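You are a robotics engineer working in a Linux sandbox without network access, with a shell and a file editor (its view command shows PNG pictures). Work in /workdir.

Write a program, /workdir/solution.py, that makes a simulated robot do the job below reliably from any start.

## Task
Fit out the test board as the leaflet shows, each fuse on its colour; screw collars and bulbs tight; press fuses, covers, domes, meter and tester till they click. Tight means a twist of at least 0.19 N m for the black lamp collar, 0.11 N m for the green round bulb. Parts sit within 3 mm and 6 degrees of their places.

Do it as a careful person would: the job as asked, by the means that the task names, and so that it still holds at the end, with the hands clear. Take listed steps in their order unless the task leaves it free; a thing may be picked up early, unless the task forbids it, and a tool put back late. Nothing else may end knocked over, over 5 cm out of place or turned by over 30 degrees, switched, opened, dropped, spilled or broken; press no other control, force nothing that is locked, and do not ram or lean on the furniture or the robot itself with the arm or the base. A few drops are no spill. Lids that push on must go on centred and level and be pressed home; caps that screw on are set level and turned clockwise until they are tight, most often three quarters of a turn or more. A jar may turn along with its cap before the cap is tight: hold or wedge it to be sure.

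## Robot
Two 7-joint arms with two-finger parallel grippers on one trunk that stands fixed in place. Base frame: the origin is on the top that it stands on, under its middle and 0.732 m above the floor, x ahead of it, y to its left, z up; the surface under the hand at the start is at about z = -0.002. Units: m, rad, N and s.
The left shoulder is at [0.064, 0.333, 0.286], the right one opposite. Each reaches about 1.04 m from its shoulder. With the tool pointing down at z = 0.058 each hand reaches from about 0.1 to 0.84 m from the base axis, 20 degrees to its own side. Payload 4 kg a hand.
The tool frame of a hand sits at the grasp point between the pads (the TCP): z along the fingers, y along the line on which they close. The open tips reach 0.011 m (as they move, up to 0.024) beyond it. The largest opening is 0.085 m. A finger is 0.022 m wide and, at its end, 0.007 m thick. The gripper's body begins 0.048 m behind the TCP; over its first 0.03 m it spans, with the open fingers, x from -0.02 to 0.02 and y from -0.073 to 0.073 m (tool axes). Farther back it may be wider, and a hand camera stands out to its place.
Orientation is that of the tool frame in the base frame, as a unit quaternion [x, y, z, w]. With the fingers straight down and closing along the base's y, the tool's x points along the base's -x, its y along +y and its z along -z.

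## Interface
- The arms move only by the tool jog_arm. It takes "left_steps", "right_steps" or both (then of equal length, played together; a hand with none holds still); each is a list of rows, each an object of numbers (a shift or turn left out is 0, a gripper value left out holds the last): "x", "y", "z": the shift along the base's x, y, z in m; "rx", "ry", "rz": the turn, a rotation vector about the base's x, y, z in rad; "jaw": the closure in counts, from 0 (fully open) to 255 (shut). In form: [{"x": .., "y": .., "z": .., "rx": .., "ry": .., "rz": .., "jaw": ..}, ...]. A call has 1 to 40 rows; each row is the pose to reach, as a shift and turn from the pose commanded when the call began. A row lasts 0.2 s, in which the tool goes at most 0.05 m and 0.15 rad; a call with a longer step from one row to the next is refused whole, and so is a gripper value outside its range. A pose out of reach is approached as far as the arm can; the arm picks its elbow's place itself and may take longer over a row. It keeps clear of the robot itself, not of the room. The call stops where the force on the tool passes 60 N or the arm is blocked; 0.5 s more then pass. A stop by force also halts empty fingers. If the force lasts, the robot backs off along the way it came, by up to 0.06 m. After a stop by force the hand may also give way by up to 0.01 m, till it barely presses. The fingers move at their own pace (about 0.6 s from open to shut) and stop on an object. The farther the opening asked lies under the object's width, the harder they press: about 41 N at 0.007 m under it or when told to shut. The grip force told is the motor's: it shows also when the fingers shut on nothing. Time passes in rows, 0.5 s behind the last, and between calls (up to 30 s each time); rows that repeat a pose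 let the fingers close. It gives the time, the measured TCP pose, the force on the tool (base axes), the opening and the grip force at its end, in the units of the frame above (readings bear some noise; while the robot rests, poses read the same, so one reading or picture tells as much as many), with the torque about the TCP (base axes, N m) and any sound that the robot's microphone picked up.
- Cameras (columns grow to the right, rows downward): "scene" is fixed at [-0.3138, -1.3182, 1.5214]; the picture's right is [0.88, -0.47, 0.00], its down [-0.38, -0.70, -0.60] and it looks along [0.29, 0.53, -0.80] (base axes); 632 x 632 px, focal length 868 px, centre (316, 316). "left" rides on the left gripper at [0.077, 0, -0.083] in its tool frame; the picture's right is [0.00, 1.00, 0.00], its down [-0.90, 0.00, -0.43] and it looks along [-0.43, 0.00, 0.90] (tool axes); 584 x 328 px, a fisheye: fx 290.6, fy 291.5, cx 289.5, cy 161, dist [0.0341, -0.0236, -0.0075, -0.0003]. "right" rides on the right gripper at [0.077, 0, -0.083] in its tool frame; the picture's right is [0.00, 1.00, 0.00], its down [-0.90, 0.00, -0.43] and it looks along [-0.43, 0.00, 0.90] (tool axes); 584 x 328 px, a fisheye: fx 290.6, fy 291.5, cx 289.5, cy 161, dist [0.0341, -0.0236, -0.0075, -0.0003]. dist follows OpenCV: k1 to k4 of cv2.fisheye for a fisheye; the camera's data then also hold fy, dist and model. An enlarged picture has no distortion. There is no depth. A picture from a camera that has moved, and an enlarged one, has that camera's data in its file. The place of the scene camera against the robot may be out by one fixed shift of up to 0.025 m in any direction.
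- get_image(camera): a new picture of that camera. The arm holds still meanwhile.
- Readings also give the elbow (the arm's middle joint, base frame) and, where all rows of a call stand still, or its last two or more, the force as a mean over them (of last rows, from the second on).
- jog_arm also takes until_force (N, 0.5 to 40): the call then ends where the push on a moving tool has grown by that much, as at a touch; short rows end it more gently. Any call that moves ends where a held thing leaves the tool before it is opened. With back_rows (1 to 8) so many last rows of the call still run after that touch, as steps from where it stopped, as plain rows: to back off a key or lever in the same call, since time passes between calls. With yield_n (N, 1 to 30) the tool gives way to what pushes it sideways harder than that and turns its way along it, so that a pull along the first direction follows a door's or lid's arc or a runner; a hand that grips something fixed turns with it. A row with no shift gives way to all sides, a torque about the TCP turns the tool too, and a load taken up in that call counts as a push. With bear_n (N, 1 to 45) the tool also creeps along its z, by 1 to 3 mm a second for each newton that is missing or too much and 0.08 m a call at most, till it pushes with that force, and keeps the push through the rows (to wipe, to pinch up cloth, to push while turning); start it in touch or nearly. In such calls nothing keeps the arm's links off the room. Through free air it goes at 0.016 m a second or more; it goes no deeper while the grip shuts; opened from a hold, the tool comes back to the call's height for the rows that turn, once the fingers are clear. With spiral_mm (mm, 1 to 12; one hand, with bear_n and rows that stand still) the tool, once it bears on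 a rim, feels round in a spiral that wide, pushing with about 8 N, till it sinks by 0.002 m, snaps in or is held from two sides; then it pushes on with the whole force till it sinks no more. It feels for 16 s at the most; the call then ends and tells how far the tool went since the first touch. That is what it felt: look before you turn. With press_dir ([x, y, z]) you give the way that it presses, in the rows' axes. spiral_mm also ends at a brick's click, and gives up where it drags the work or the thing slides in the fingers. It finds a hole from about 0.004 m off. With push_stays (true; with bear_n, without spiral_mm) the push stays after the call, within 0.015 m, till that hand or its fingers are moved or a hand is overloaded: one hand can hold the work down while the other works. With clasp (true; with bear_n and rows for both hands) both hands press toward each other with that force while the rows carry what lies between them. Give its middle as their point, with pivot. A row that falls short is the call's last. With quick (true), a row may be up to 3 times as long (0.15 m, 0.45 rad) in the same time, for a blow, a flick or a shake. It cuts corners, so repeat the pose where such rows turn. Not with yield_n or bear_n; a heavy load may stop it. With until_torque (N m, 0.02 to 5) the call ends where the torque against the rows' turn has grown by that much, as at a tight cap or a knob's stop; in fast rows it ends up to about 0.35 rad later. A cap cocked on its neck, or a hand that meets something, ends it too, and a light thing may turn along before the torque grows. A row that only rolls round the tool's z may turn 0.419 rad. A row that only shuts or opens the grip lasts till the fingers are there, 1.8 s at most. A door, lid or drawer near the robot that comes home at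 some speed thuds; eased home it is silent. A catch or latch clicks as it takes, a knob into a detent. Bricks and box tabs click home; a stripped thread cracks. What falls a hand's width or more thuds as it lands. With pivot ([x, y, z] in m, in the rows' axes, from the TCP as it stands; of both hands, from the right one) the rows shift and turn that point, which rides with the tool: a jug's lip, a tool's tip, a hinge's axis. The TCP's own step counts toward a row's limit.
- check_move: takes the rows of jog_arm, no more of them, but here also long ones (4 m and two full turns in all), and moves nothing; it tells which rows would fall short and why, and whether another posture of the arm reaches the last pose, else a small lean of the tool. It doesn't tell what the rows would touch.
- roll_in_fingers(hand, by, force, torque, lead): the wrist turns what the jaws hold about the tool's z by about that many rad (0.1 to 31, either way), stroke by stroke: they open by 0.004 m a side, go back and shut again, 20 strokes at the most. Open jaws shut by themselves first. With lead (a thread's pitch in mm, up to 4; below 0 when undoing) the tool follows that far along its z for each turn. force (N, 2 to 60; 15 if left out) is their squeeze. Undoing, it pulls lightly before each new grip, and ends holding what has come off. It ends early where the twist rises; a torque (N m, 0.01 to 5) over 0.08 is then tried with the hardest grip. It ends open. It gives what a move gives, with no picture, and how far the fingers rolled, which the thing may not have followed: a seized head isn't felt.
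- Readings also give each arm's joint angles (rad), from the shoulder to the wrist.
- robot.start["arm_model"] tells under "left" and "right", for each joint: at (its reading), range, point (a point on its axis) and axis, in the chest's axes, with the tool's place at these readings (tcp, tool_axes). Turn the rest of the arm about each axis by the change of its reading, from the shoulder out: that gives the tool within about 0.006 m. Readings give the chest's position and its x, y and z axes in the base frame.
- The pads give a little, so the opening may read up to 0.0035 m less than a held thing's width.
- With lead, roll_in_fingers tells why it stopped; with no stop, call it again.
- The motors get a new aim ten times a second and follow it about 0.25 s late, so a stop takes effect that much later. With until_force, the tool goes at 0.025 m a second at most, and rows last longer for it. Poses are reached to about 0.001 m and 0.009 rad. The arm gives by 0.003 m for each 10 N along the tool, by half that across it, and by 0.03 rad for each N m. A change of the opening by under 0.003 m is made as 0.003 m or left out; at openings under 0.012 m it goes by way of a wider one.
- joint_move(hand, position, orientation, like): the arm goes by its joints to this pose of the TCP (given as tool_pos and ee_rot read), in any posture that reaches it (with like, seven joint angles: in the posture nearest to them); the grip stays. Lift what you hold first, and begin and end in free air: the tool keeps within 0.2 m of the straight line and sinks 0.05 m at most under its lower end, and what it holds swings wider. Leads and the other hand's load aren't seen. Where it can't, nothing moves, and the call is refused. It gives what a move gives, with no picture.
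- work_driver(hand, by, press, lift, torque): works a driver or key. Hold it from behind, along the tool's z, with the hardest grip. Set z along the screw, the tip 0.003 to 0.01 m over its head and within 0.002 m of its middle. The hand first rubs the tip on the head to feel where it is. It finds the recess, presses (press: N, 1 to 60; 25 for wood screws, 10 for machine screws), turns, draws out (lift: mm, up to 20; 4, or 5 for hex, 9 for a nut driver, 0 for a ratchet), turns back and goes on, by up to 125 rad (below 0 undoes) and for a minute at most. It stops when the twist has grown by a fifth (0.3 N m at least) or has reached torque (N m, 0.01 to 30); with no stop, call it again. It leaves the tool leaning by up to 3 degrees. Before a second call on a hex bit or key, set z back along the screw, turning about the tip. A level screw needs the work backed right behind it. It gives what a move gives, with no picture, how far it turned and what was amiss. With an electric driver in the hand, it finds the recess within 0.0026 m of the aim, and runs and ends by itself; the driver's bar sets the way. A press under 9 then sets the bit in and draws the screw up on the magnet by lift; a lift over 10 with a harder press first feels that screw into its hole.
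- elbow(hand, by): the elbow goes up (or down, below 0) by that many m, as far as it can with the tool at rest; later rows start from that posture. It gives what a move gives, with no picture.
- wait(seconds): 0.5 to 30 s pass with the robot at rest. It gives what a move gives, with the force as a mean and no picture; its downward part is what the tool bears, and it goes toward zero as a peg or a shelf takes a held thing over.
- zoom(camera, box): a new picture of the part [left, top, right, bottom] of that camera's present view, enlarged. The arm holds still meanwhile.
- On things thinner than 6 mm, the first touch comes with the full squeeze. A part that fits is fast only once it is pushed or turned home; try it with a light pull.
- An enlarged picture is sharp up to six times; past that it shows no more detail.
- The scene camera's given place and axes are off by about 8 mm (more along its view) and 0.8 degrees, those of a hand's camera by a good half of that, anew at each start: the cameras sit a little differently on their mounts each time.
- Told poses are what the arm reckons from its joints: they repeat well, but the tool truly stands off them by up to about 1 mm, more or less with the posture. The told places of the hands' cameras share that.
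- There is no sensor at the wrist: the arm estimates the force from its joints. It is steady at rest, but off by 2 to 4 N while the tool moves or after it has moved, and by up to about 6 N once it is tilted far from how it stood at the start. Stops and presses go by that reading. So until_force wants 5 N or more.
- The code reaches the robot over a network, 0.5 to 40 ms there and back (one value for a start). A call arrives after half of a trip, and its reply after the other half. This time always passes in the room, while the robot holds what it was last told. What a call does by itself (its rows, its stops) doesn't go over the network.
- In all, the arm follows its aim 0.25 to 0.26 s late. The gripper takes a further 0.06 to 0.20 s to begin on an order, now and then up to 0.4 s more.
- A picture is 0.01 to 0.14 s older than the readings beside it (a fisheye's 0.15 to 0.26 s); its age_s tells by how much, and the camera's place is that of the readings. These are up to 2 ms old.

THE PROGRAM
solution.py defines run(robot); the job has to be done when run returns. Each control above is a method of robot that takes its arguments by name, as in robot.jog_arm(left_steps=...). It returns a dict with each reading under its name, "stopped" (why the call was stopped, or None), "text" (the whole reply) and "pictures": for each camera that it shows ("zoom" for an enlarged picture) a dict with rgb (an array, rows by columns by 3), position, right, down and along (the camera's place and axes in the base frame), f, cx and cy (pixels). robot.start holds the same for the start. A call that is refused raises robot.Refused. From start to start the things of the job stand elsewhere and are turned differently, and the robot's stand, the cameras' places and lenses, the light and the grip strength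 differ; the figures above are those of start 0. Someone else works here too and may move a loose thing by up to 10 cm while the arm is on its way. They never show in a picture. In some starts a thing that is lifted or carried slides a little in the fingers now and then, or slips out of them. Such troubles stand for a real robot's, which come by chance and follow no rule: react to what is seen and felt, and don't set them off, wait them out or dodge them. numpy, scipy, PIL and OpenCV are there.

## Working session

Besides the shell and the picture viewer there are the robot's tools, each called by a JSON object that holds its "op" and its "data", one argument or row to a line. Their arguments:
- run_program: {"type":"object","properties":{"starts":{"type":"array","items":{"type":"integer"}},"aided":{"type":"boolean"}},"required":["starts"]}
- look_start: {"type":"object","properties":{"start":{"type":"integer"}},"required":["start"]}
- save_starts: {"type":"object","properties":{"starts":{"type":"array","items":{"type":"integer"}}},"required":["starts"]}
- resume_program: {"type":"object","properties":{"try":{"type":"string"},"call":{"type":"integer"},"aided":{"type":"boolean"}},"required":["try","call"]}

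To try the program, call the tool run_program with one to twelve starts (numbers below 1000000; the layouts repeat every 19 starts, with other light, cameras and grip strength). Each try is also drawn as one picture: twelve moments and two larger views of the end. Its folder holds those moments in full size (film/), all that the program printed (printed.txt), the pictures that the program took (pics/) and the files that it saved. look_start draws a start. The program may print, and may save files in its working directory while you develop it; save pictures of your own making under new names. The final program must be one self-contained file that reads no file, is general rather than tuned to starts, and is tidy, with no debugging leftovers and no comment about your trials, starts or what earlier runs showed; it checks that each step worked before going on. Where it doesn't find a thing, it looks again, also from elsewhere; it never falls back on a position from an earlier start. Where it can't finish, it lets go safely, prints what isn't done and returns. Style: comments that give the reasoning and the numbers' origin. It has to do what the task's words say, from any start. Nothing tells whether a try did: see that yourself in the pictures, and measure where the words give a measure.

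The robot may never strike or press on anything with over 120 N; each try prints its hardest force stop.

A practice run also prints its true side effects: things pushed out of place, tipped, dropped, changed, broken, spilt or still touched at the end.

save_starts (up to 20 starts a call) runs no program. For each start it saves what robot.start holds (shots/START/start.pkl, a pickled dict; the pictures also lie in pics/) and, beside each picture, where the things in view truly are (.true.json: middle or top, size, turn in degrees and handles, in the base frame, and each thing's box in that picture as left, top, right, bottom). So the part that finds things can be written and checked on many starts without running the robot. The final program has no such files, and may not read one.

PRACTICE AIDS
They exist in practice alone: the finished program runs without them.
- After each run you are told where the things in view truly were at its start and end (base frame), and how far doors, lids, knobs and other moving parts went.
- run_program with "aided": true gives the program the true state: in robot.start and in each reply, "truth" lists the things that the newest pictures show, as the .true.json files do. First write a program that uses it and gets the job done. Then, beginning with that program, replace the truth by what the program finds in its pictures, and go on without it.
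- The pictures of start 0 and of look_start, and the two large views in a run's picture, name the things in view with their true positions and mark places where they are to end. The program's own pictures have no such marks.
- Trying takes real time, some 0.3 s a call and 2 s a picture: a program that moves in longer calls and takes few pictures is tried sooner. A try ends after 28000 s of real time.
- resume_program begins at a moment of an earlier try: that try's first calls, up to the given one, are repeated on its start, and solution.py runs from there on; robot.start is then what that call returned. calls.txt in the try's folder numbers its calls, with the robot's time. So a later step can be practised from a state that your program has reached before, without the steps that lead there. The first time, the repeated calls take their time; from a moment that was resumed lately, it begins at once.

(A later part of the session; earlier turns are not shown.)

```bash
cd /workdir && wc -l src/*.py && cat src/85_job.py
```

```text
   85 src/00_head.py
  137 src/10_shape.py
  129 src/15_things.py
  179 src/20_view.py
  123 src/30_body.py
  123 src/40_arm.py
  115 src/45_kinds.py
  172 src/50_world.py
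   68 src/60_moves.py
  111 src/65_setup.py
  154 src/70_finding.py
  144 src/80_handling.py
  240 src/85_job.py
 1780 total


# ----------------------------------------------------------------------------
# Fitting the parts to the board
# ----------------------------------------------------------------------------

THREAD = 4 * MM  # a collar or a bulb sinks by this much while it is screwed home


def seat_in_view(world, view, seat):
    """A seat's pose as this very view has it, which cancels what is left of the arm's and the camera's errors."""
    pose, support = search(BOARD, [view.without(world.board)], world.board.pose,
                           (0.002, 0.002, 0.001, 0.002, 0.002, 0.005), 2.5 * MM, 0.6, seat.pose, tries=8)
    trace("  board", round(support, 2), ((pose - world.board.pose) @ seat.pose)[:3, 3] * 1e3)
    if support < 0.4:
        raise Setback("the board does not look as it should")
    return pose @ seat.pose


def nearest_alike(part, pose):
    return max(part.kind.alike(pose), key=lambda alike: alike[:3, 1] @ part.pose[:3, 1])


def insert(world, part, seat, put):
    """Bring a held part over its seat, line it up by sight and lower it till it bears."""
    arm = part.arm
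    travel(world, arm, put.joints, raised(put.part_pose @ put.hold.pose, HOVER))
    for attempt in range(5):
        view = world.view(arm, put.part_pose[:3, 3], 0.1)
        check_hold(view, part)
        tool = nearest_alike(part, seat_in_view(world, view, seat)) @ inverse(part.in_hand)
        if world.cramp(tool, part.hold, part, spare=0.0) == np.inf:
            raise Setback(f"the {part.kind.name} has slid too far in the fingers")
        if attempt:
            arm.lower(raised(tool, -2 * MM))
            trace("  lowered", (arm.pose - tool)[:3, 3] * 1e3)
            # Clips and threads begin to bear up to 8 mm before home; a part on a rim stands higher.
            if arm.pose[2, 3] - tool[2, 3] < min(0.6 * seat.entry, 11 * MM):
                return
        arm.line(raised(tool, seat.entry + 5 * MM))
    raise Setback(f"the {part.kind.name} does not go in")


def press(arm, forces):
    """Push down, harder each time, till something clicks."""
    for force in forces:
        if not arm.clicked:
            arm.bear_down(force)
    arm.bear_down(6)  # eases the arm's spring before the next move


def press_on_top(arm, part):
    """From over a part, press it with the finger tips, which cannot slide past it as a grip does."""
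    gap = 16 * MM if part.kind is DOME else 0.0  # astride the switch's toggle
    top = carry(part.pose, part.shape.high[2] * UP)
    tool = frame(top, arm.aim[:3, :3]) @ shift(z=3 * MM - tip_reach(gap))
    arm.fingers(gap)
    arm.line(raised(tool, 25 * MM))
    arm.lower(tool)
    press(arm, (30, 40, 50))  # push fits take up to 45 N, and the reading may be 4 N off
    arm.line(raised(arm.aim, HOVER))


def get_over(world, seat):
    """Bring open fingers straight down round the part that stands on a seat, and return their arm."""
    part, upright = seat.part, seat.kind.holds[0]
    takes = [world.reach(arm, upright, part, part.pose) for arm in world.arms]
    if not any(takes):
        raise Setback(f"no hand gets straight over the {part.kind.name}")
    take = min(filter(None, takes), key=lambda take: take.cost + take.arm.parked)
    arm, part.pose = take.arm, take.part_pose
    travel(world, arm, take.joints, raised(part.pose @ upright.pose, HOVER))
    arm.fingers(upright.opening)
    for height in (0.03, THREAD):
        view = world.view(arm, part.middle, 0.1)
        arm.lower(raised(nearest_alike(part, seat_in_view(world, view, seat)) @ upright.pose, height))
    return arm


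def screw(world, seat, sense):
    """Screw the part on a seat tight (sense 1) or off again (-1). Returns whether it took the seat's twist."""
    part = seat.part
    if part.arm and angle_between(part.arm.pose[:3, 2], -UP) > 2 * DEG:
        let_go(part)
    if not part.arm:
        part.pose = raised(world.board.pose @ seat.pose, THREAD)
        seat.arm = get_over(world, seat)
    arm, part.arm = seat.arm, None
    tight = arm.roll(20 * sense, seat.twist * (1 if sense > 0 else 2))  # a full turn more than the longer thread takes
    arm.fingers(max(arm.opening, part.kind.holds[0].opening))
    arm.line(raised(arm.aim, HOVER))
    return tight


def sits_well(world, seat):
    """Whether a look from above finds the part within the task's 3 mm and 6 degrees of its place."""
    part = seat.part
    view = world.view(seat.arm, part.middle, 0.1)
    place = nearest_alike(part, seat_in_view(world, view, seat))
    beneath = [other for other in world.parts if apart(other.pose, place) < 0.02]
    part.pose, support = search(part.shape, [view.without(part, *beneath)], place,
                                (0.002, 0.002, 0.003, 0.03, 0.03, 0.05), 4 * MM, 0.7, tries=10)
    off = step_between(place, part.pose)
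    trace("  inspect", round(support, 2), off * 1e3)
    turned = off[3:5] if part.kind.turns == ROUND else off[3:]
    return support > 0.5 and np.linalg.norm(off[:3]) < 3 * MM and np.linalg.norm(turned) < 6 * DEG


def choose(world, seats):
    """The next move toward filling one of these seats: the part, the plan, and the seat (None for a regrip)."""
    held, goals = world.load(*world.arms), {seat: world.board.pose @ seat.pose for seat in seats}
    takes = {held: as_held(held)} if held else {
        part: reaches(world, part, part.pose) for part in world.loose() if any(s.kind is part.kind for s in seats)}
    pairs = [(part, seat) for part in takes for seat in seats if seat.kind is part.kind and all(
        other is part or other.distance(carry(goals[seat], part.shape.spot), MM) >= MM for other in world.loose())]
    best, most = None, np.inf
    for part, seat in pairs:
        # A part is offered to a seat that has refused it only after the others, and with a fresh grip.
        penalty = np.inf if held and seat.refusals[part] else 5 * seat.refusals[part]
        if plan := penalty < most and plan_move(world, part, takes[part], goals[seat], most - penalty):
            best, most = (part, plan, seat), plan.cost + penalty - 0.2
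    for part, seat in sorted(pairs, key=lambda pair: (not takes[pair[0]], pair[1].refusals[pair[0]])):
        if not best and (plan := plan_regrip(world, part, takes[part] or rough_reaches(world, part),
                                             reaches(world, part, goals[seat])[:30])):
            best = part, plan, None
    if not best:
        world.parts = [part for part in world.parts if part.arm or part not in takes]  # they may have been misjudged
        raise Setback(f"no {seats[0].kind.name} can be got at")
    return best


def bring(world, seats):
    """Make the next move toward filling one of these seats. Returns the seat if it now has its part."""
    part, (_, take, put), seat = choose(world, seats)
    trace("==", part.kind.name, take.arm.hand, "lean", round(angle_between(put.hold.pose[:3, 2], -UP) / DEG), "cost",
          round(take.cost, 2), round(put.cost, 2), "to", seat and seat.pose[:2, 3] * 1e3)
    arm, world.last_seen = take.arm, part.middle
    if not part.arm:
        pick(world, part, take)
    if seat is None:
        return lay_down(world, part, put)
    arm.clicked = False
    seat.refusals[part] += 1
    insert(world, part, seat, put)
    if seat.clicks:
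        press(arm, (22, 32))  # the grip holds no more
    # Covers look alike, but each suits only one fuse.
    if part.kind is COVER and not arm.clicked and any(not other.refusals[part] for other in seats):
        raise Setback("this cover belongs on another fuse")
    seat.part, seat.arm, part.fitted = part, arm, True
    return seat


def finish(world, seat):
    """Make a part fast, let go of it and check it. One that fails counts as loose again."""
    part, fast = seat.part, True
    if seat.twist:
        fast = screw(world, seat, 1)
    elif part.arm:
        let_go(part)
        if seat.clicks and not seat.arm.clicked:
            press_on_top(seat.arm, part)
    seat.done = seat.arm.clicked if seat.clicks else sits_well(world, seat) and fast
    if not seat.done:
        if seat.twist:
            screw(world, seat, -1)
        seat.part, part.fitted, part.askew = None, False, True
        raise Setback(f"the {part.kind.name} does not sit as it should")
    part.pose = nearest_alike(part, world.board.pose @ seat.pose)


def regroup(world):
    """Strike off a part that has left the fingers, and bring up a hand that a setback has left low."""
    for arm in world.arms:
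        if part := world.load(arm):
            arm.fingers(0.0)
            if arm.opening < part.hold.width - 6 * MM:
                world.parts.remove(part)
                world.last_seen = arm.pose[:3, 3]
                trace("NOTE lost", part.kind.name, arm.pose[:3, 3] * 1e3)
        if arm.pose[2, 3] < world.bench + 0.13 and world.way_room(arm, arm.joints, arm.joints) < 8 * MM:
            arm.line(raised(arm.aim, HOVER))


def fit_out(world, step):
    """Fill the seats of one of the leaflet's steps."""
    for _ in range(4 + 6 * len(step)):
        seats = [seat for seat in step if not seat.done]
        kinds = {seat.kind for seat in seats}
        try:
            regroup(world)
            if not world.load(*world.arms):
                hunt(world, kinds, 12)
            seat = next((seat for seat in seats if seat.part), None)
            if not seat and not any(part.kind in kinds and not part.fitted for part in world.parts):
                break
            if seat := seat or bring(world, seats):
                finish(world, seat)
        except (Setback, world.arms[0].robot.Refused) as setback:
            print(f"Trying again: {setback}")
            trace("SETBACK", setback)
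        checkpoint(world)
        if all(seat.done for seat in step):
            return
    raise Setback(f"a {seats[0].kind.name} could not be found or fitted")


def withdraw(world):
    """Lay down what is still held, and park both hands."""
    for _ in range(3):
        with suppress(Setback, world.arms[0].robot.Refused):
            regroup(world)
            part = world.load(*world.arms)
            if plan := part and plan_regrip(world, part, as_held(part), []):
                lay_down(world, part, plan.put)
            for arm in world.arms:
                park(world, arm)
            return


def run(robot):
    world = World(robot)
    try:
        for arm in world.arms:
            draw_in(arm)
        find_board(world)
        for arm in world.arms:
            calibrate(world, arm)
        world.steps = leaflet_steps(read_colours(world))
        find_fixtures(world)
        hunt(world, KINDS, 8)
        checkpoint(world)
        for step in world.steps:
            fit_out(world, step)
    except (Setback, robot.Refused) as setback:
        print(f"Giving up: {setback}")
        trace("NOTE giving up", setback)
    withdraw(world)
    undone = [seat.kind.name for step in world.steps for seat in step if not seat.done]
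    print(f"Not done: {', '.join(undone)}" if undone else "The board is fitted out.")
```

```bash
cd /workdir && cat src/80_handling.py
```

```text
# ----------------------------------------------------------------------------
# Picking parts up and laying them down
# ----------------------------------------------------------------------------

Plan = namedtuple("Plan", "cost take put")


def reaches(world, part, pose, holds=None):
    """Every arm and hold that gets at a part in this pose, the easiest first."""
    found = []
    for hold, arm in itertools.product(holds or part.kind.holds, world.arms):
        if reach := world.reach(arm, hold, part, pose):
            extra = hold.cost + 0.7 * arm.parked + part.tries[arm] + part.tries[hold[1:]]
            found.append(reach._replace(cost=reach.cost + extra))
    return sorted(found, key=lambda reach: reach.cost)


def rough_reaches(world, part):
    """A few ways to get hold of a part that lies in a corner, well enough to lift it out."""
    found = []
    for skew in np.arange(0.05, 0.75, 0.02):
        if len(found) < 4:
            found += reaches(world, part, part.pose, part.kind.rough_holds(part.pose, skew))
    return sorted(found, key=lambda reach: reach.cost)


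def as_held(part):
    """The hold that a hand has on a part now, in the form that reaches() gives."""
    return [Reach(0, part.arm, part.hold._replace(pose=inverse(part.in_hand)), part.pose, None)]


def plan_move(world, part, takes, goal, most=np.inf):
    """The easiest way to put a part at a goal after one of these takes; None if all cost more than most."""
    best = None
    for take in takes:
        if put := world.reach(take.arm, take.hold, part, goal, most - take.cost):
            best = Plan(take.cost + put.cost, take, put)
            most = best.cost - 0.2
    return best


def free_spots(world, part):
    """Roomy places on the bench in easy reach, the best first."""
    rated = []
    for spot in world.cells[25:-25:10, 20:-50:10].reshape(-1, 3):
        away = min(np.linalg.norm((spot - shoulder)[:2]) for shoulder in SHOULDER.values())
        room = world.room(spot[None] + 10 * MM * UP, 0.12, part)
        if room > part.shape.radius:
            rated.append((abs(away - 0.42) + 0.15 * np.linalg.norm(spot - part.middle) - 4 * room, spot))
    spots = []
    for _, spot in sorted(rated, key=lambda item: item[0]):
        if all(np.linalg.norm(spot - other) > 0.15 for other in spots):
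            spots.append(spot)
    return spots[:4]


def plan_regrip(world, part, takes, last_holds):
    """A move to a free place on the bench, where the part can then be taken with one of the last holds.

    Where there is none, any move will do that leaves it more upright or in easier reach.
    """
    spots, best = free_spots(world, part), None
    for rest in part.kind.rests:
        for spot, yaw in itertools.product(spots, np.arange(0, 360, 30) * DEG):
            stage, most = frame(spot) @ turn(z=yaw) @ rest, best.cost - 0.3 if best else np.inf
            if first := plan_move(world, part, takes[:12], stage, most):
                second = plan_move(world, part, last_holds, stage, min(most - first.cost, 12))
                cost = first.cost + (second.cost if second else 12)
                best = first._replace(cost=cost) if cost < most else best
        if best:
            return best


def grip(world, part, arm, hold):
    """From over a part, go down round it, looking twice on the way, as it may have been moved."""
    for height in (0.035, 0.0):
        view = world.view(arm, part.middle, 0.07).without(part)
        support = settle(view, part, 6 * MM)
        trace("  settle", round(support, 2), part.middle * 1e3)
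        if support < 0.5:
            world.parts.remove(part)
            raise Setback(f"the {part.kind.name} is not where it was")
        tool = part.pose @ hold.pose
        if world.cramp(tool, hold, part, spare=0.0) == np.inf:
            raise Setback(f"there is no room round the {part.kind.name}")
        if np.linalg.norm((tool - arm.pose)[:2, 3]) > 2 * MM or angle_between(tool[:3, 1], arm.pose[:3, 1]) > 3 * DEG:
            arm.line(raised(tool, arm.pose[2, 3] - tool[2, 3]))
        arm.lower(raised(tool, height))
        if apart(arm.pose, raised(tool, height)) > 3 * MM:
            raise Setback(f"the fingers met something on the way down to the {part.kind.name}")
    arm.fingers(0.0)
    if not hold.width - 4.5 * MM < arm.opening < hold.opening - 7.5 * MM:  # the pads give by up to 3.5 mm
        arm.fingers(hold.opening)
        raise Setback(f"the fingers did not close on the {part.kind.name}")
    part.arm, part.hold, part.in_hand = arm, hold, inverse(arm.pose) @ part.pose


def pick(world, part, take):
    arm, part.pose = take.arm, take.part_pose
    part.tries.update((arm, take.hold[1:]))
    arm.fingers(take.hold.opening)
    travel(world, arm, take.joints, raised(part.pose @ take.hold.pose, HOVER))
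    observe(world, arm, part.middle, 0.16)
    if part not in world.parts:
        raise Setback(f"the {part.kind.name} has been moved")
    grip(world, part, arm, take.hold)
    part.tries.clear()
    arm.line(raised(arm.aim, HOVER))


def check_hold(view, part):
    """Measure how a part sits in the fingers, in which it may have slid or turned."""
    part.pose, support = search(part.shape, [view.without(part)], part.pose, (0.003, 0.0004, 0.003, 0.01, 0.1, 0.01),
                                3 * MM, 0.72, part.hold.pose, tries=20)
    trace("  in hand", round(support, 2), step_between(part.pose @ part.hold.pose, part.arm.pose) * 1e3)
    if support < 0.4:
        raise Setback(f"the {part.kind.name} does not sit in the fingers as it should")
    part.in_hand = inverse(part.arm.pose) @ part.pose


def let_go(part):
    arm, part.arm = part.arm, None
    part.pose = arm.pose @ part.in_hand
    arm.fingers(part.hold.opening)
    arm.line(raised(arm.aim, HOVER))


def lay_down(world, part, put):
    """Set a held part on the bench, after a look that the place is still free."""
    arm = part.arm
    travel(world, arm, put.joints, raised(put.part_pose @ put.hold.pose, HOVER))
    view, _ = observe(world, arm, put.part_pose[:3, 3], 0.16)
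    if world.room(carry(put.part_pose, part.shape.spot), 5 * MM, part) < 5 * MM:
        raise Setback("the free place has been taken")
    with suppress(Setback):
        check_hold(view, part)
    tool = put.part_pose @ inverse(part.in_hand)
    arm.line(raised(tool, 0.03))
    arm.lower(raised(tool, -1 * MM))
    let_go(part)
    part.pose, part.askew, world.last_seen = put.part_pose, False, put.part_pose[:3, 3]
    observe(world, arm, part.middle, 0.16)
```

```bash
cd /workdir && cat src/70_finding.py src/40_arm.py src/45_kinds.py
```

```text
# ----------------------------------------------------------------------------
# Finding the loose parts
# ----------------------------------------------------------------------------

SLIDES = np.array([(x, y, 0) for x in range(-24, 25, 2) for y in range(-24, 25, 2) if np.hypot(x, y) < 26]) * MM
RECOGNISED = 0.6  # the right shape reaches a likeness of 0.7 or more, a wrong one seldom 0.5
FEW = 3  # with no more kinds missing than this, the slow search for fallen parts is worth its time


def share_in_sight(view, body):
    return view.sees(carry(body.pose, body.shape.spot[::7])).mean()


def settle(view, part, reach):
    """Fit a loose part to a view and return the share of its edges found. Unless askew, it only slides and turns."""
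    doubt = (0.006, 0.006, 0.008, 0.15, 0.15, 0.2) if part.askew else (0.006, 0.006, 0.0003, 0.003, 0.003, 0.2)
    for width in (reach, 2 * MM):
        part.pose, support = fit(part.shape, [view], part.pose, doubt, width, inverse(part.pose) @ frame(part.middle))
    return support


def attitudes(kind, effort):
    """Ways that a part may lie: as it was laid out (0), fallen over (1), or leaning on something (2)."""
    if effort < 2:
        lies = kind.rests[1:] if effort else kind.rests[:1]
    else:
        lies = [laid(kind.shape, turn(y=tilt) @ turn(z=side)) for tilt in np.arange(10, 180, 23) * DEG
                for side in np.arange(0, 2 * np.pi / kind.turns, 25 * DEG / np.sin(tilt))]
    return [turn(z=yaw) @ pose for pose in lies
            for yaw in np.arange(0, 360 / (kind.turns if abs(pose[2, 2]) > 0.999 else 1), 15) * DEG]


def identify(world, view, spot, kinds, effort):
    """The part of one of these kinds that a close view shows near a spot, and its likeness."""
    scale, pixel, tints = view.scale_at(spot), view.project(spot), view.tints
    view, clear = view.toward(spot), view.without(*view.blockers)
    down, across = np.gradient(view.blurred(1.3 * MM * scale), 1 / (scale * MM), axis=(0, 1))
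    contrast = np.dstack([np.sum(a * b, 2) for a, b in ((across, across), (2 * across, down), (down, down))])
    near = np.hypot(*(np.indices(down.shape[:2])[::-1] - pixel[:, None, None])) < 0.035 * scale
    best, best_likeness = None, 0.0
    for kind in kinds:
        if tints[kind.colour][near].sum() < 150 * (scale * MM) ** 2:  # a quarter of a fuse's band
            continue
        guesses = []
        for attitude in attitudes(kind, effort):
            # Slide the shape's picture about and keep the place where edges and colours agree best.
            height = Body(kind.shape, attitude).middle[2]
            middle = view.on_plane(pixel, world.bench + height + (BOARD_TOP / 2 * MM if effort == 2 else 0))
            pose = frame(middle - height * UP) @ attitude
            _, pixels, normals = clear.edge_samples(kind.shape, pose, 150)
            if len(pixels) > 8:
                offsets = view.project(middle + SLIDES) - pixel
                slope = np.einsum("esk,ek->es", sample(contrast, pixels[:, None] + offsets),
                                  normals[:, [0, 0, 1]] * normals[:, [0, 1, 1]])
                match = np.mean(slope / (slope + 0.05 ** 2), 0) * (0.2 + clear.colour_match(kind.shape, pose, offsets))
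                guesses.append((match.max(), frame(SLIDES[match.argmax()]) @ pose))
        for _, pose in sorted(guesses, key=lambda guess: -guess[0])[:4 * (1 + effort)]:
            part = Part(kind, pose, askew=effort == 2)
            found = settle(view, part, 5 * MM)
            found *= min(0.4 + 0.8 * view.colour_match(part.shape, part.pose)[0], 1)  # glints may spoil a quarter
            if found > best_likeness and share_in_sight(view, part) > 0.7 and world.has_place_for(part):
                best, best_likeness = part, found
    return best, best_likeness


def oddness(world, view):
    """Which cells of the bench a view shows, and which of these differ from the wood round them."""
    seen = view.sees(world.cells.reshape(-1, 3)).reshape(world.cells.shape[:2])
    seen = cv2.erode(seen.astype(np.uint8), np.ones((3, 3))) > 0
    # Shade tinges the wood in step with its darkness. With that taken out, bare wood varies by a third of a unit.
    hues = sample(view.hues, view.project(world.cells))
    hues = (hues + hues[..., 2:] * (0.045, -0.07, 0)) / (0.08, 0.06, 1)
    hues = np.where(seen[..., None], hues - np.median(hues[seen], 0), 0) if seen.any() else 0 * hues
    wood = cv2.medianBlur(np.clip(20 * hues + 128, 0, 255).astype(np.uint8), 31) / 20 - 6.4
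    return seen, seen & (np.linalg.norm(hues - wood, axis=2) > 1)


def recognise(world, arm, spot, efforts):
    """Take a close look at a spot, and note the part that lies there, if any."""
    view = world.view(arm, spot, 0.09).without(*world.low_fixtures())
    best, best_likeness = None, RECOGNISED
    for effort in efforts:
        # Odd attitudes are tried only for what is missing, and have to fit better: they fit more by chance.
        part, found = identify(world, view, spot, world.lacking() if effort else KINDS, effort)
        trace("  identify", effort, part and part.kind.name, round(found, 2), spot * 1e3)
        if found - 0.04 * effort > best_likeness:
            best, best_likeness = part, found - 0.04 * effort
        if best_likeness > 0.72:
            break
    if best:
        world.parts.append(best)
        trace("FOUND", best.kind.name, best.middle * 1e3, round(angle_between(best.pose[:3, 2], UP) / DEG), best.askew)
    return best


def observe(world, arm, target, radius):
    """Bring the list of loose parts up to date round a point. Returns the view and the cells that it shows."""
    view = world.view(arm, target, radius)
    for part in world.loose():
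        open_view = view.without(part)
        if share_in_sight(open_view, part) > 0.7 and settle(open_view, copy.copy(part), 5 * MM) < 0.35:
            trace("GONE", part.kind.name, part.middle * 1e3)
            world.parts.remove(part)
            view = open_view
    tried = np.zeros(world.cells.shape[:2], bool)
    while True:
        seen, odd = oddness(world, view)
        # Smoothing over 12 mm leaves little of the gaps between the planks, and a peak on each thing.
        lumps = cv2.GaussianBlur(np.float32(odd), (0, 0), 12 * MM / CELL) * ~tried
        if lumps.max() < 0.45:
            break
        cell = world.cells.reshape(-1, 3)[lumps.argmax()]
        spot = view.on_plane(view.project(cell), world.bench + 18 * MM)
        part = recognise(world, arm, spot, (0, 1, 2) if len(world.lacking()) <= FEW else (0,))
        tried |= np.linalg.norm(world.cells - cell, axis=2) < (0.02 if part else 0.04)
        view.blockers += [part] if part else []
    return view, seen


def comb(world, arm, view):
    """Look for missing parts on the board and the rack, where their colour shows most. Returns the cells seen."""
    cells, low = world.cells + 0.03 * UP, world.low_fixtures()
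    over = world.covered(low) & view.without(*low).sees(cells.reshape(-1, 3)).reshape(cells.shape[:2])
    for kind in world.lacking():
        tinted = sample(np.float32(view.tints[kind.colour]), view.project(cells)) * over
        lumps = cv2.GaussianBlur(tinted, (0, 0), 10 * MM / CELL)
        while lumps.max() > 0.2 and kind in world.lacking():
            spot = cells.reshape(-1, 3)[lumps.argmax()]
            lumps[np.linalg.norm(cells - spot, axis=2) < 0.035] = 0
            recognise(world, arm, spot, (2,))
    return over


def hunt(world, kinds, looks):
    """Look the bench over, each time from elsewhere, till no part of these kinds is missing."""
    promise = np.ones(world.cells.shape[:2], np.float32)  # how likely a look at each cell is to find something
    if world.last_seen is not None:
        promise += 20 * np.exp(-np.sum((world.cells - world.last_seen)[..., :2] ** 2, 2) / 0.12 ** 2)
    for look in range(looks):
        if not set(kinds) & set(world.lacking()):
            return
        worth = promise * np.where(world.covered(world.fixtures + world.parts), 0.15, 1)
        target = world.cells.reshape(-1, 3)[np.argmax(worth * cv2.GaussianBlur(
            worth, (0, 0), 0.12 / CELL, borderType=cv2.BORDER_CONSTANT))]
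        promise[np.linalg.norm(world.cells - target, axis=2) < 0.1] *= 0.5
        trace("hunt", look, carry(inverse(world.board.pose), target) * 1e3, [kind.name for kind in world.lacking()])
        with suppress(Setback):
            arm = look_at(world, target, OVERVIEW, next(world.swivels))
            view, seen = observe(world, arm, target, 0.45)
            if len(world.lacking()) <= FEW and np.linalg.norm(target - world.board.middle) < 0.3:
                seen |= comb(world, arm, view)
            promise[seen] *= 0.1


# ----------------------------------------------------------------------------
# One arm with its fingers and camera
# ----------------------------------------------------------------------------

class Setback(Exception):
    """A step did not go as planned; the message says how."""


def expect_free(reply):
    if reply["stopped"]:
        raise Setback(f"a move was cut short: {reply['stopped']}")


TOUCH = 8.0  # N; clear of the 2 to 6 N by which the force reading is off


class Arm:
    def __init__(self, robot, hand):
        self.robot, self.hand = robot, hand
        self.lens = robot.start["pictures"][hand]
        self.mount_error = np.eye(4)  # the camera's true pose in its told frame
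        # Parked, it stands high and out to its own side, where the other arm never goes.
        side = np.sign(SHOULDER[hand][1])
        self.park_pose = frame(SHOULDER[hand] + (0, 0.37 * side, 0.12)) @ pointing(-side * np.pi / 2)
        self.park_joints = posture(hand, self.park_pose)[0]
        self.clicked = False  # whether a catch was heard to take, and not to let go again
        self.note(robot.start)

    def note(self, reply):
        def reading(name):
            return np.array(reply[f"{self.hand}_{name}"], float)

        self.pose = self.aim = frame(reading("tool_pos"), Rotation.from_quat(reading("ee_rot")).as_matrix())
        self.joints, self.opening = reading("joint angles"), float(reading("grip_width"))
        for sound in re.findall("snap|click|pop", reply.get("heard") or ""):
            self.clicked = sound != "pop"
        return reply

    def note_aim(self, aim):
        """Rows count from the commanded pose, off which the tool stands by a random half millimetre."""
        if np.all(np.abs(step_between(aim, self.pose)) < [2.5 * MM] * 3 + [0.02] * 3):
            self.aim = aim

    @property
    def parked(self):
        return np.abs(self.joints - self.park_joints).max() < 0.5 and apart(self.pose, self.park_pose) < 0.02

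    def bodies(self):
        return [Body(hand_shape(round(self.opening / MM)), self.pose), *links(self.hand, self.joints)]

    def jog(self, poses, opening=None, **options):
        rows, start = [], self.aim
        for pose in poses:
            spin = Rotation.from_matrix(pose[:3, :3] @ start[:3, :3].T).as_rotvec()
            step = np.r_[pose[:3, 3] - start[:3, 3], spin].round(5)
            rows.append(dict(zip(("x", "y", "z", "rx", "ry", "rz"), step.tolist())))
            if opening is not None:
                rows[-1]["jaw"] = round(255 * float(np.clip(1 - opening / FULLY_OPEN, 0, 1)))
        reply = self.note(self.robot.jog_arm(**{f"{self.hand}_steps": rows}, **options))
        aim, way = poses[-1], step_between(start, poses[-1])
        if reply["stopped"]:  # then the commanded pose lies on the way, as far along as the tool got
            aim = nudged(start, way * (step_between(start, self.pose)[:3] @ way[:3]) / (way[:3] @ way[:3] + 1e-9))
        if "bear_n" in options:  # then it lies under the tool by what the arm gives, 0.3 mm a newton
            aim = raised(aim, self.pose[2, 3] - aim[2, 3] - 0.3 * MM * options["bear_n"])
        self.note_aim(aim)
        return reply

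    def rows_to(self, goal, speed):
        """Poses along a straight way. The last is repeated, as the arm lags and a picture is older still."""
        step = step_between(self.aim, goal)
        rows = int(max(np.linalg.norm(step[:3]) / (0.2 * speed), np.linalg.norm(step[3:]) / 0.12)) + 1
        return [nudged(self.aim, step * part) for part in (*np.linspace(0, 1, min(rows, 38) + 1)[1:], 1, 1)]

    def line(self, goal):
        expect_free(self.jog(self.rows_to(goal, 0.12)))

    def lower(self, goal):
        """Go slowly toward a pose, and stop at a touch."""
        self.jog(self.rows_to(goal, 0.025), until_force=TOUCH)

    def bear_down(self, force):
        self.jog([self.aim] * 10, bear_n=force, press_dir=(0, 0, -1))

    def fingers(self, opening):
        self.jog([self.aim] * 2, opening)

    def roll(self, angle, torque):
        """Turn what stands between the fingers along a 2 mm thread. Tells whether it took this torque."""
        reply = self.robot.roll_in_fingers(hand=self.hand, by=angle, force=20, torque=torque, lead=2 * angle / abs(angle))
        return "torque" in (self.note(reply)["stopped"] or "")

    def swing(self, joints, pose=None):
        """Go by the joints to a posture. Where joint_move declines, the tool takes the same way by rows."""
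        pose = arm_frames(self.hand, joints)[2] if pose is None else pose
        try:
            expect_free(self.note(self.robot.joint_move(
                hand=self.hand, position=pose[:3, 3].tolist(), like=joints.tolist(),
                orientation=Rotation.from_matrix(pose[:3, :3]).as_quat().tolist())))
            self.note_aim(pose)
        except self.robot.Refused:
            rows = int(np.abs(joints - self.joints) @ (25, 25, 20, 15, 8, 8, 8)) + 2  # by each joint's leverage
            way = [arm_frames(self.hand, q)[2] for q in np.linspace(self.joints, joints, rows)[1:]] + [pose] * 2
            for first in range(0, len(way), 40):
                expect_free(self.jog(way[first:first + 40]))
            if apart(self.pose, pose) > 5 * MM:
                raise Setback("the arm does not get there") from None

    def picture(self, target, radius):
        """An enlarged picture of what lies within about this radius of a point."""
        x, y, depth = carry(inverse(self.pose @ CAMERA @ self.mount_error), target)
        slopes = np.array([(x - radius, y), (x + radius, y)]) / max(depth, 0.05)
        size = np.linalg.norm(slopes, axis=1, keepdims=True)
        ends = self.lens["f"] * np.arctan(size) * slopes / size + (self.lens["cx"], self.lens["cy"])  # a fisheye
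        rows, columns = self.lens["rgb"].shape[:2]
        # The picture is the square round the box, so a flat box sets its middle and width. A box that has to
        # be moved into the frame grows by as much.
        row = np.clip(ends[:, 1].mean(), 6, rows - 6)
        left, right = ends[:, 0] + np.array([-1, 1]) * abs(row - ends[:, 1].mean())
        left = np.clip(left, 0, columns - 40)
        box = [left, row - 5, np.clip(right, left + 40, columns), row + 5]
        return self.robot.zoom(camera=self.hand, box=[int(side) for side in box])["pictures"]["zoom"]


# ----------------------------------------------------------------------------
# The kinds of part, how each can be held, and where it belongs
# ----------------------------------------------------------------------------

ROUND = 24  # a round part is tried at every 15 degrees
PINCH_DEPTH = 8.0  # mm from the finger tips to the middle of the pinch
LEANS = np.array(sorted([*range(-63, 64, 9), *range(76, 181, 13), *range(-76, -180, -13)], key=abs)) * DEG
Hold = namedtuple("Hold", "pose width opening cost")  # the tool's pose in the part's frame


def laid(shape, pose):
    """The pose, shifted so that the shape touches the plane z = 0 with its middle over the origin."""
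    return shift(*-Body(shape, pose).middle[:2], -carry(pose, shape.outline)[:, 2].min()) @ pose


def rests(shape, turns):
    """The ways a shape can lie by itself on a level top, the most upright first."""
    poses = {}
    for side in (np.eye(4), turn(z=np.pi / 2))[:1 if turns == ROUND else 2]:
        hull = ConvexHull(carry(side, shape.outline)[:, ::2].round(6))
        weight = carry(side, shape.spot.mean(0))[::2]
        for (a, b), (x, z, _) in zip(hull.points[hull.simplices], hull.equations):
            steady = min((weight - a) @ unit(b - a), (weight - b) @ unit(a - b)) > 4.5 * MM
            if steady and (turns == 1 or x > -1e-6):
                pose = turn(y=np.arctan2(x, -z)) @ side
                poses[tuple(pose[2].round(2))] = laid(shape, pose)
    return sorted(poses.values(), key=lambda pose: -pose[2, 2])


def pinch_at(closing, height, lean):
    """The middle of a pinch, in the tool's axes. A leaning finger dips its corner, 6 mm off its middle line."""
    dip = 6 * abs(np.sin(lean)) - (PINCH_DEPTH - 5) * (1 - np.cos(lean))
    return shift(z=(height + dip) * MM) @ pointing(closing * DEG, lean)


def pad_stops(shape, pinch, margin=0):
    """How far from the middle each of the 22 mm wide pads meets a shape, leaving out this margin of them (mm)."""
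    x, y, z = carry(inverse(pinch), shape.spot).T
    y = y[(np.abs(x) < (11 - margin) * MM) & (z < (PINCH_DEPTH - margin) * MM)]
    return y.max(initial=0), -y.min(initial=0)


def hold_on(shape, pinch, width, cost):
    """The hold for a pinch. The fingers come with 5 mm to spare on each side."""
    opening = min(2 * max(pad_stops(shape, pinch)) + 10 * MM, FULLY_OPEN)
    return Hold(pinch @ shift(z=PINCH_DEPTH * MM - tip_reach(width)), width, opening, cost)


class Kind:
    """A sort of part.

    turns: in how many turns about its z it is the same. Each grip gives the closing line's turn from the
    part's y (degrees), the pinch's height (mm) and a cost for the less sure ones.
    """

    def __init__(self, name, count, solids, colour, turns, grips):
        self.name, self.count, self.colour, self.turns = name, count, colour, turns
        self.shape = Shape(solids, 1.2)
        self.spins = np.array([turn(z=2 * np.pi * k / turns) for k in range(turns)])
        self.rests = rests(self.shape, turns)
        pinches = [(pinch_at(closing, height, lean), cost) for lean in LEANS for closing, height, cost in grips]
        self.pinches = [(pinch, sum(pad_stops(self.shape, pinch)), cost) for pinch, cost in pinches]
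        self.holds = [hold_on(self.shape, *pinch) for pinch in self.pinches]

    def rough_holds(self, pose, skew):
        """Pinches from above at random, up to 20 mm off the middle and so many rad askew. The part turns in them."""
        downward = [(pinch, width) for pinch, width, _ in self.pinches if (pose @ pinch)[2, 2] < 0 or self.turns > 1]
        for k in CHANCE.integers(len(downward), size=4000 // self.turns):
            (pinch, width), (aside, back) = downward[k], CHANCE.uniform(-1, 1, 2) * min(4 * skew, 1)
            pinch = nudged(pinch, [20 * MM * aside, 0, 20 * MM * back, *skew * unit(CHANCE.normal(size=3))])
            if min(pad_stops(self.shape, pinch, margin=5)) > width / 2 - 1 * MM:
                yield hold_on(self.shape, pinch, width, aside ** 2 + back ** 2 + 5 * skew)

    def alike(self, pose):
        """All poses in which the part would look and fit the same."""
        return pose @ self.spins


# Each pinch is as low as the bench and the part's place on the board leave room for the tips.
FUSES = {colour: Kind(f"{colour} fuse", 1, fuse_solids(colour), colour, 2, [(0, 11, 0), (90, 11, 2)])
         for colour in ("blue", "yellow", "red")}
COVER = Kind("fuse cover", 3, cover_solids(), "white", 2, [(0, 18, 0), (0, 28, 0.5), (90, 20, 1)])
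SWITCH = Kind("switch", 2, switch_solids(), "white", 2, [(closing, 15, 0) for closing in range(0, 180, 15)])
DOME = Kind("switch dome", 2, dome_solids(), "dark", ROUND, [(0, 10.5, 0)])
METER = Kind("meter", 1, meter_solids(), "dark", 1, [(closing, 29, 0) for closing in range(0, 360, 90)])
TESTER = Kind("tester", 1, tester_solids(), "orange", 1, [(closing, 33, 0) for closing in range(0, 360, 90)])
HOLDER = Kind("lamp holder", 2, holder_solids(), "white", ROUND, [(0, 18, 0)])
COLLAR = Kind("lamp collar", 2, collar_solids(), "dark", ROUND, [(0, 25, 0)])
BULB = Kind("bulb", 2, bulb_solids(), "green", ROUND, [(0, GLOBE_Z - 3, 0)])
KINDS = (*FUSES.values(), COVER, SWITCH, DOME, METER, TESTER, HOLDER, COLLAR, BULB)


class Seat:
    """A part's place on the board (mm), from how high above it begins to go in, and what makes it fast."""

    def __init__(self, kind, x, y, z, entry, clicks=False, twist=0.0):
        self.kind, self.pose, self.entry = kind, shift(x * MM, y * MM, z * MM), entry * MM
        self.clicks, self.twist = clicks, twist
        self.part, self.arm, self.done = None, None, False  # what was put on it, and by which arm
        self.refusals = Counter()  # per part


def leaflet_steps(colours):
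    """Steps 2 to 10 of the leaflet. To the task's twists comes twice the 0.17 N m by which a reading may be off."""
    return [[Seat(FUSES[colour], -ROW, y, 26.2, 16, clicks=True) for colour, y in zip(colours, FUSE_Y)],
            [Seat(COVER, -ROW, y, PLINTH_TOP, 24, clicks=True) for y in FUSE_Y],
            [Seat(SWITCH, -ROW, y, PLINTH_TOP, 5) for y in RING_Y],
            [Seat(DOME, -ROW, y, PLINTH_TOP, 39, clicks=True) for y in RING_Y],
            [Seat(METER, ROW, METER_Y, BOARD_TOP + 1, 19, clicks=True)],
            [Seat(TESTER, ROW, SOCKET_Y, SOCKET_TOP - 19, 19, clicks=True)],
            [Seat(HOLDER, ROW, y, PLINTH_TOP, 5) for y in RING_Y],
            [Seat(COLLAR, ROW, y, PLINTH_TOP, 30, twist=0.19 + 0.35) for y in RING_Y],
            [Seat(BULB, ROW, y, PLINTH_TOP + 4, 26, twist=0.11 + 0.35) for y in RING_Y]]
```

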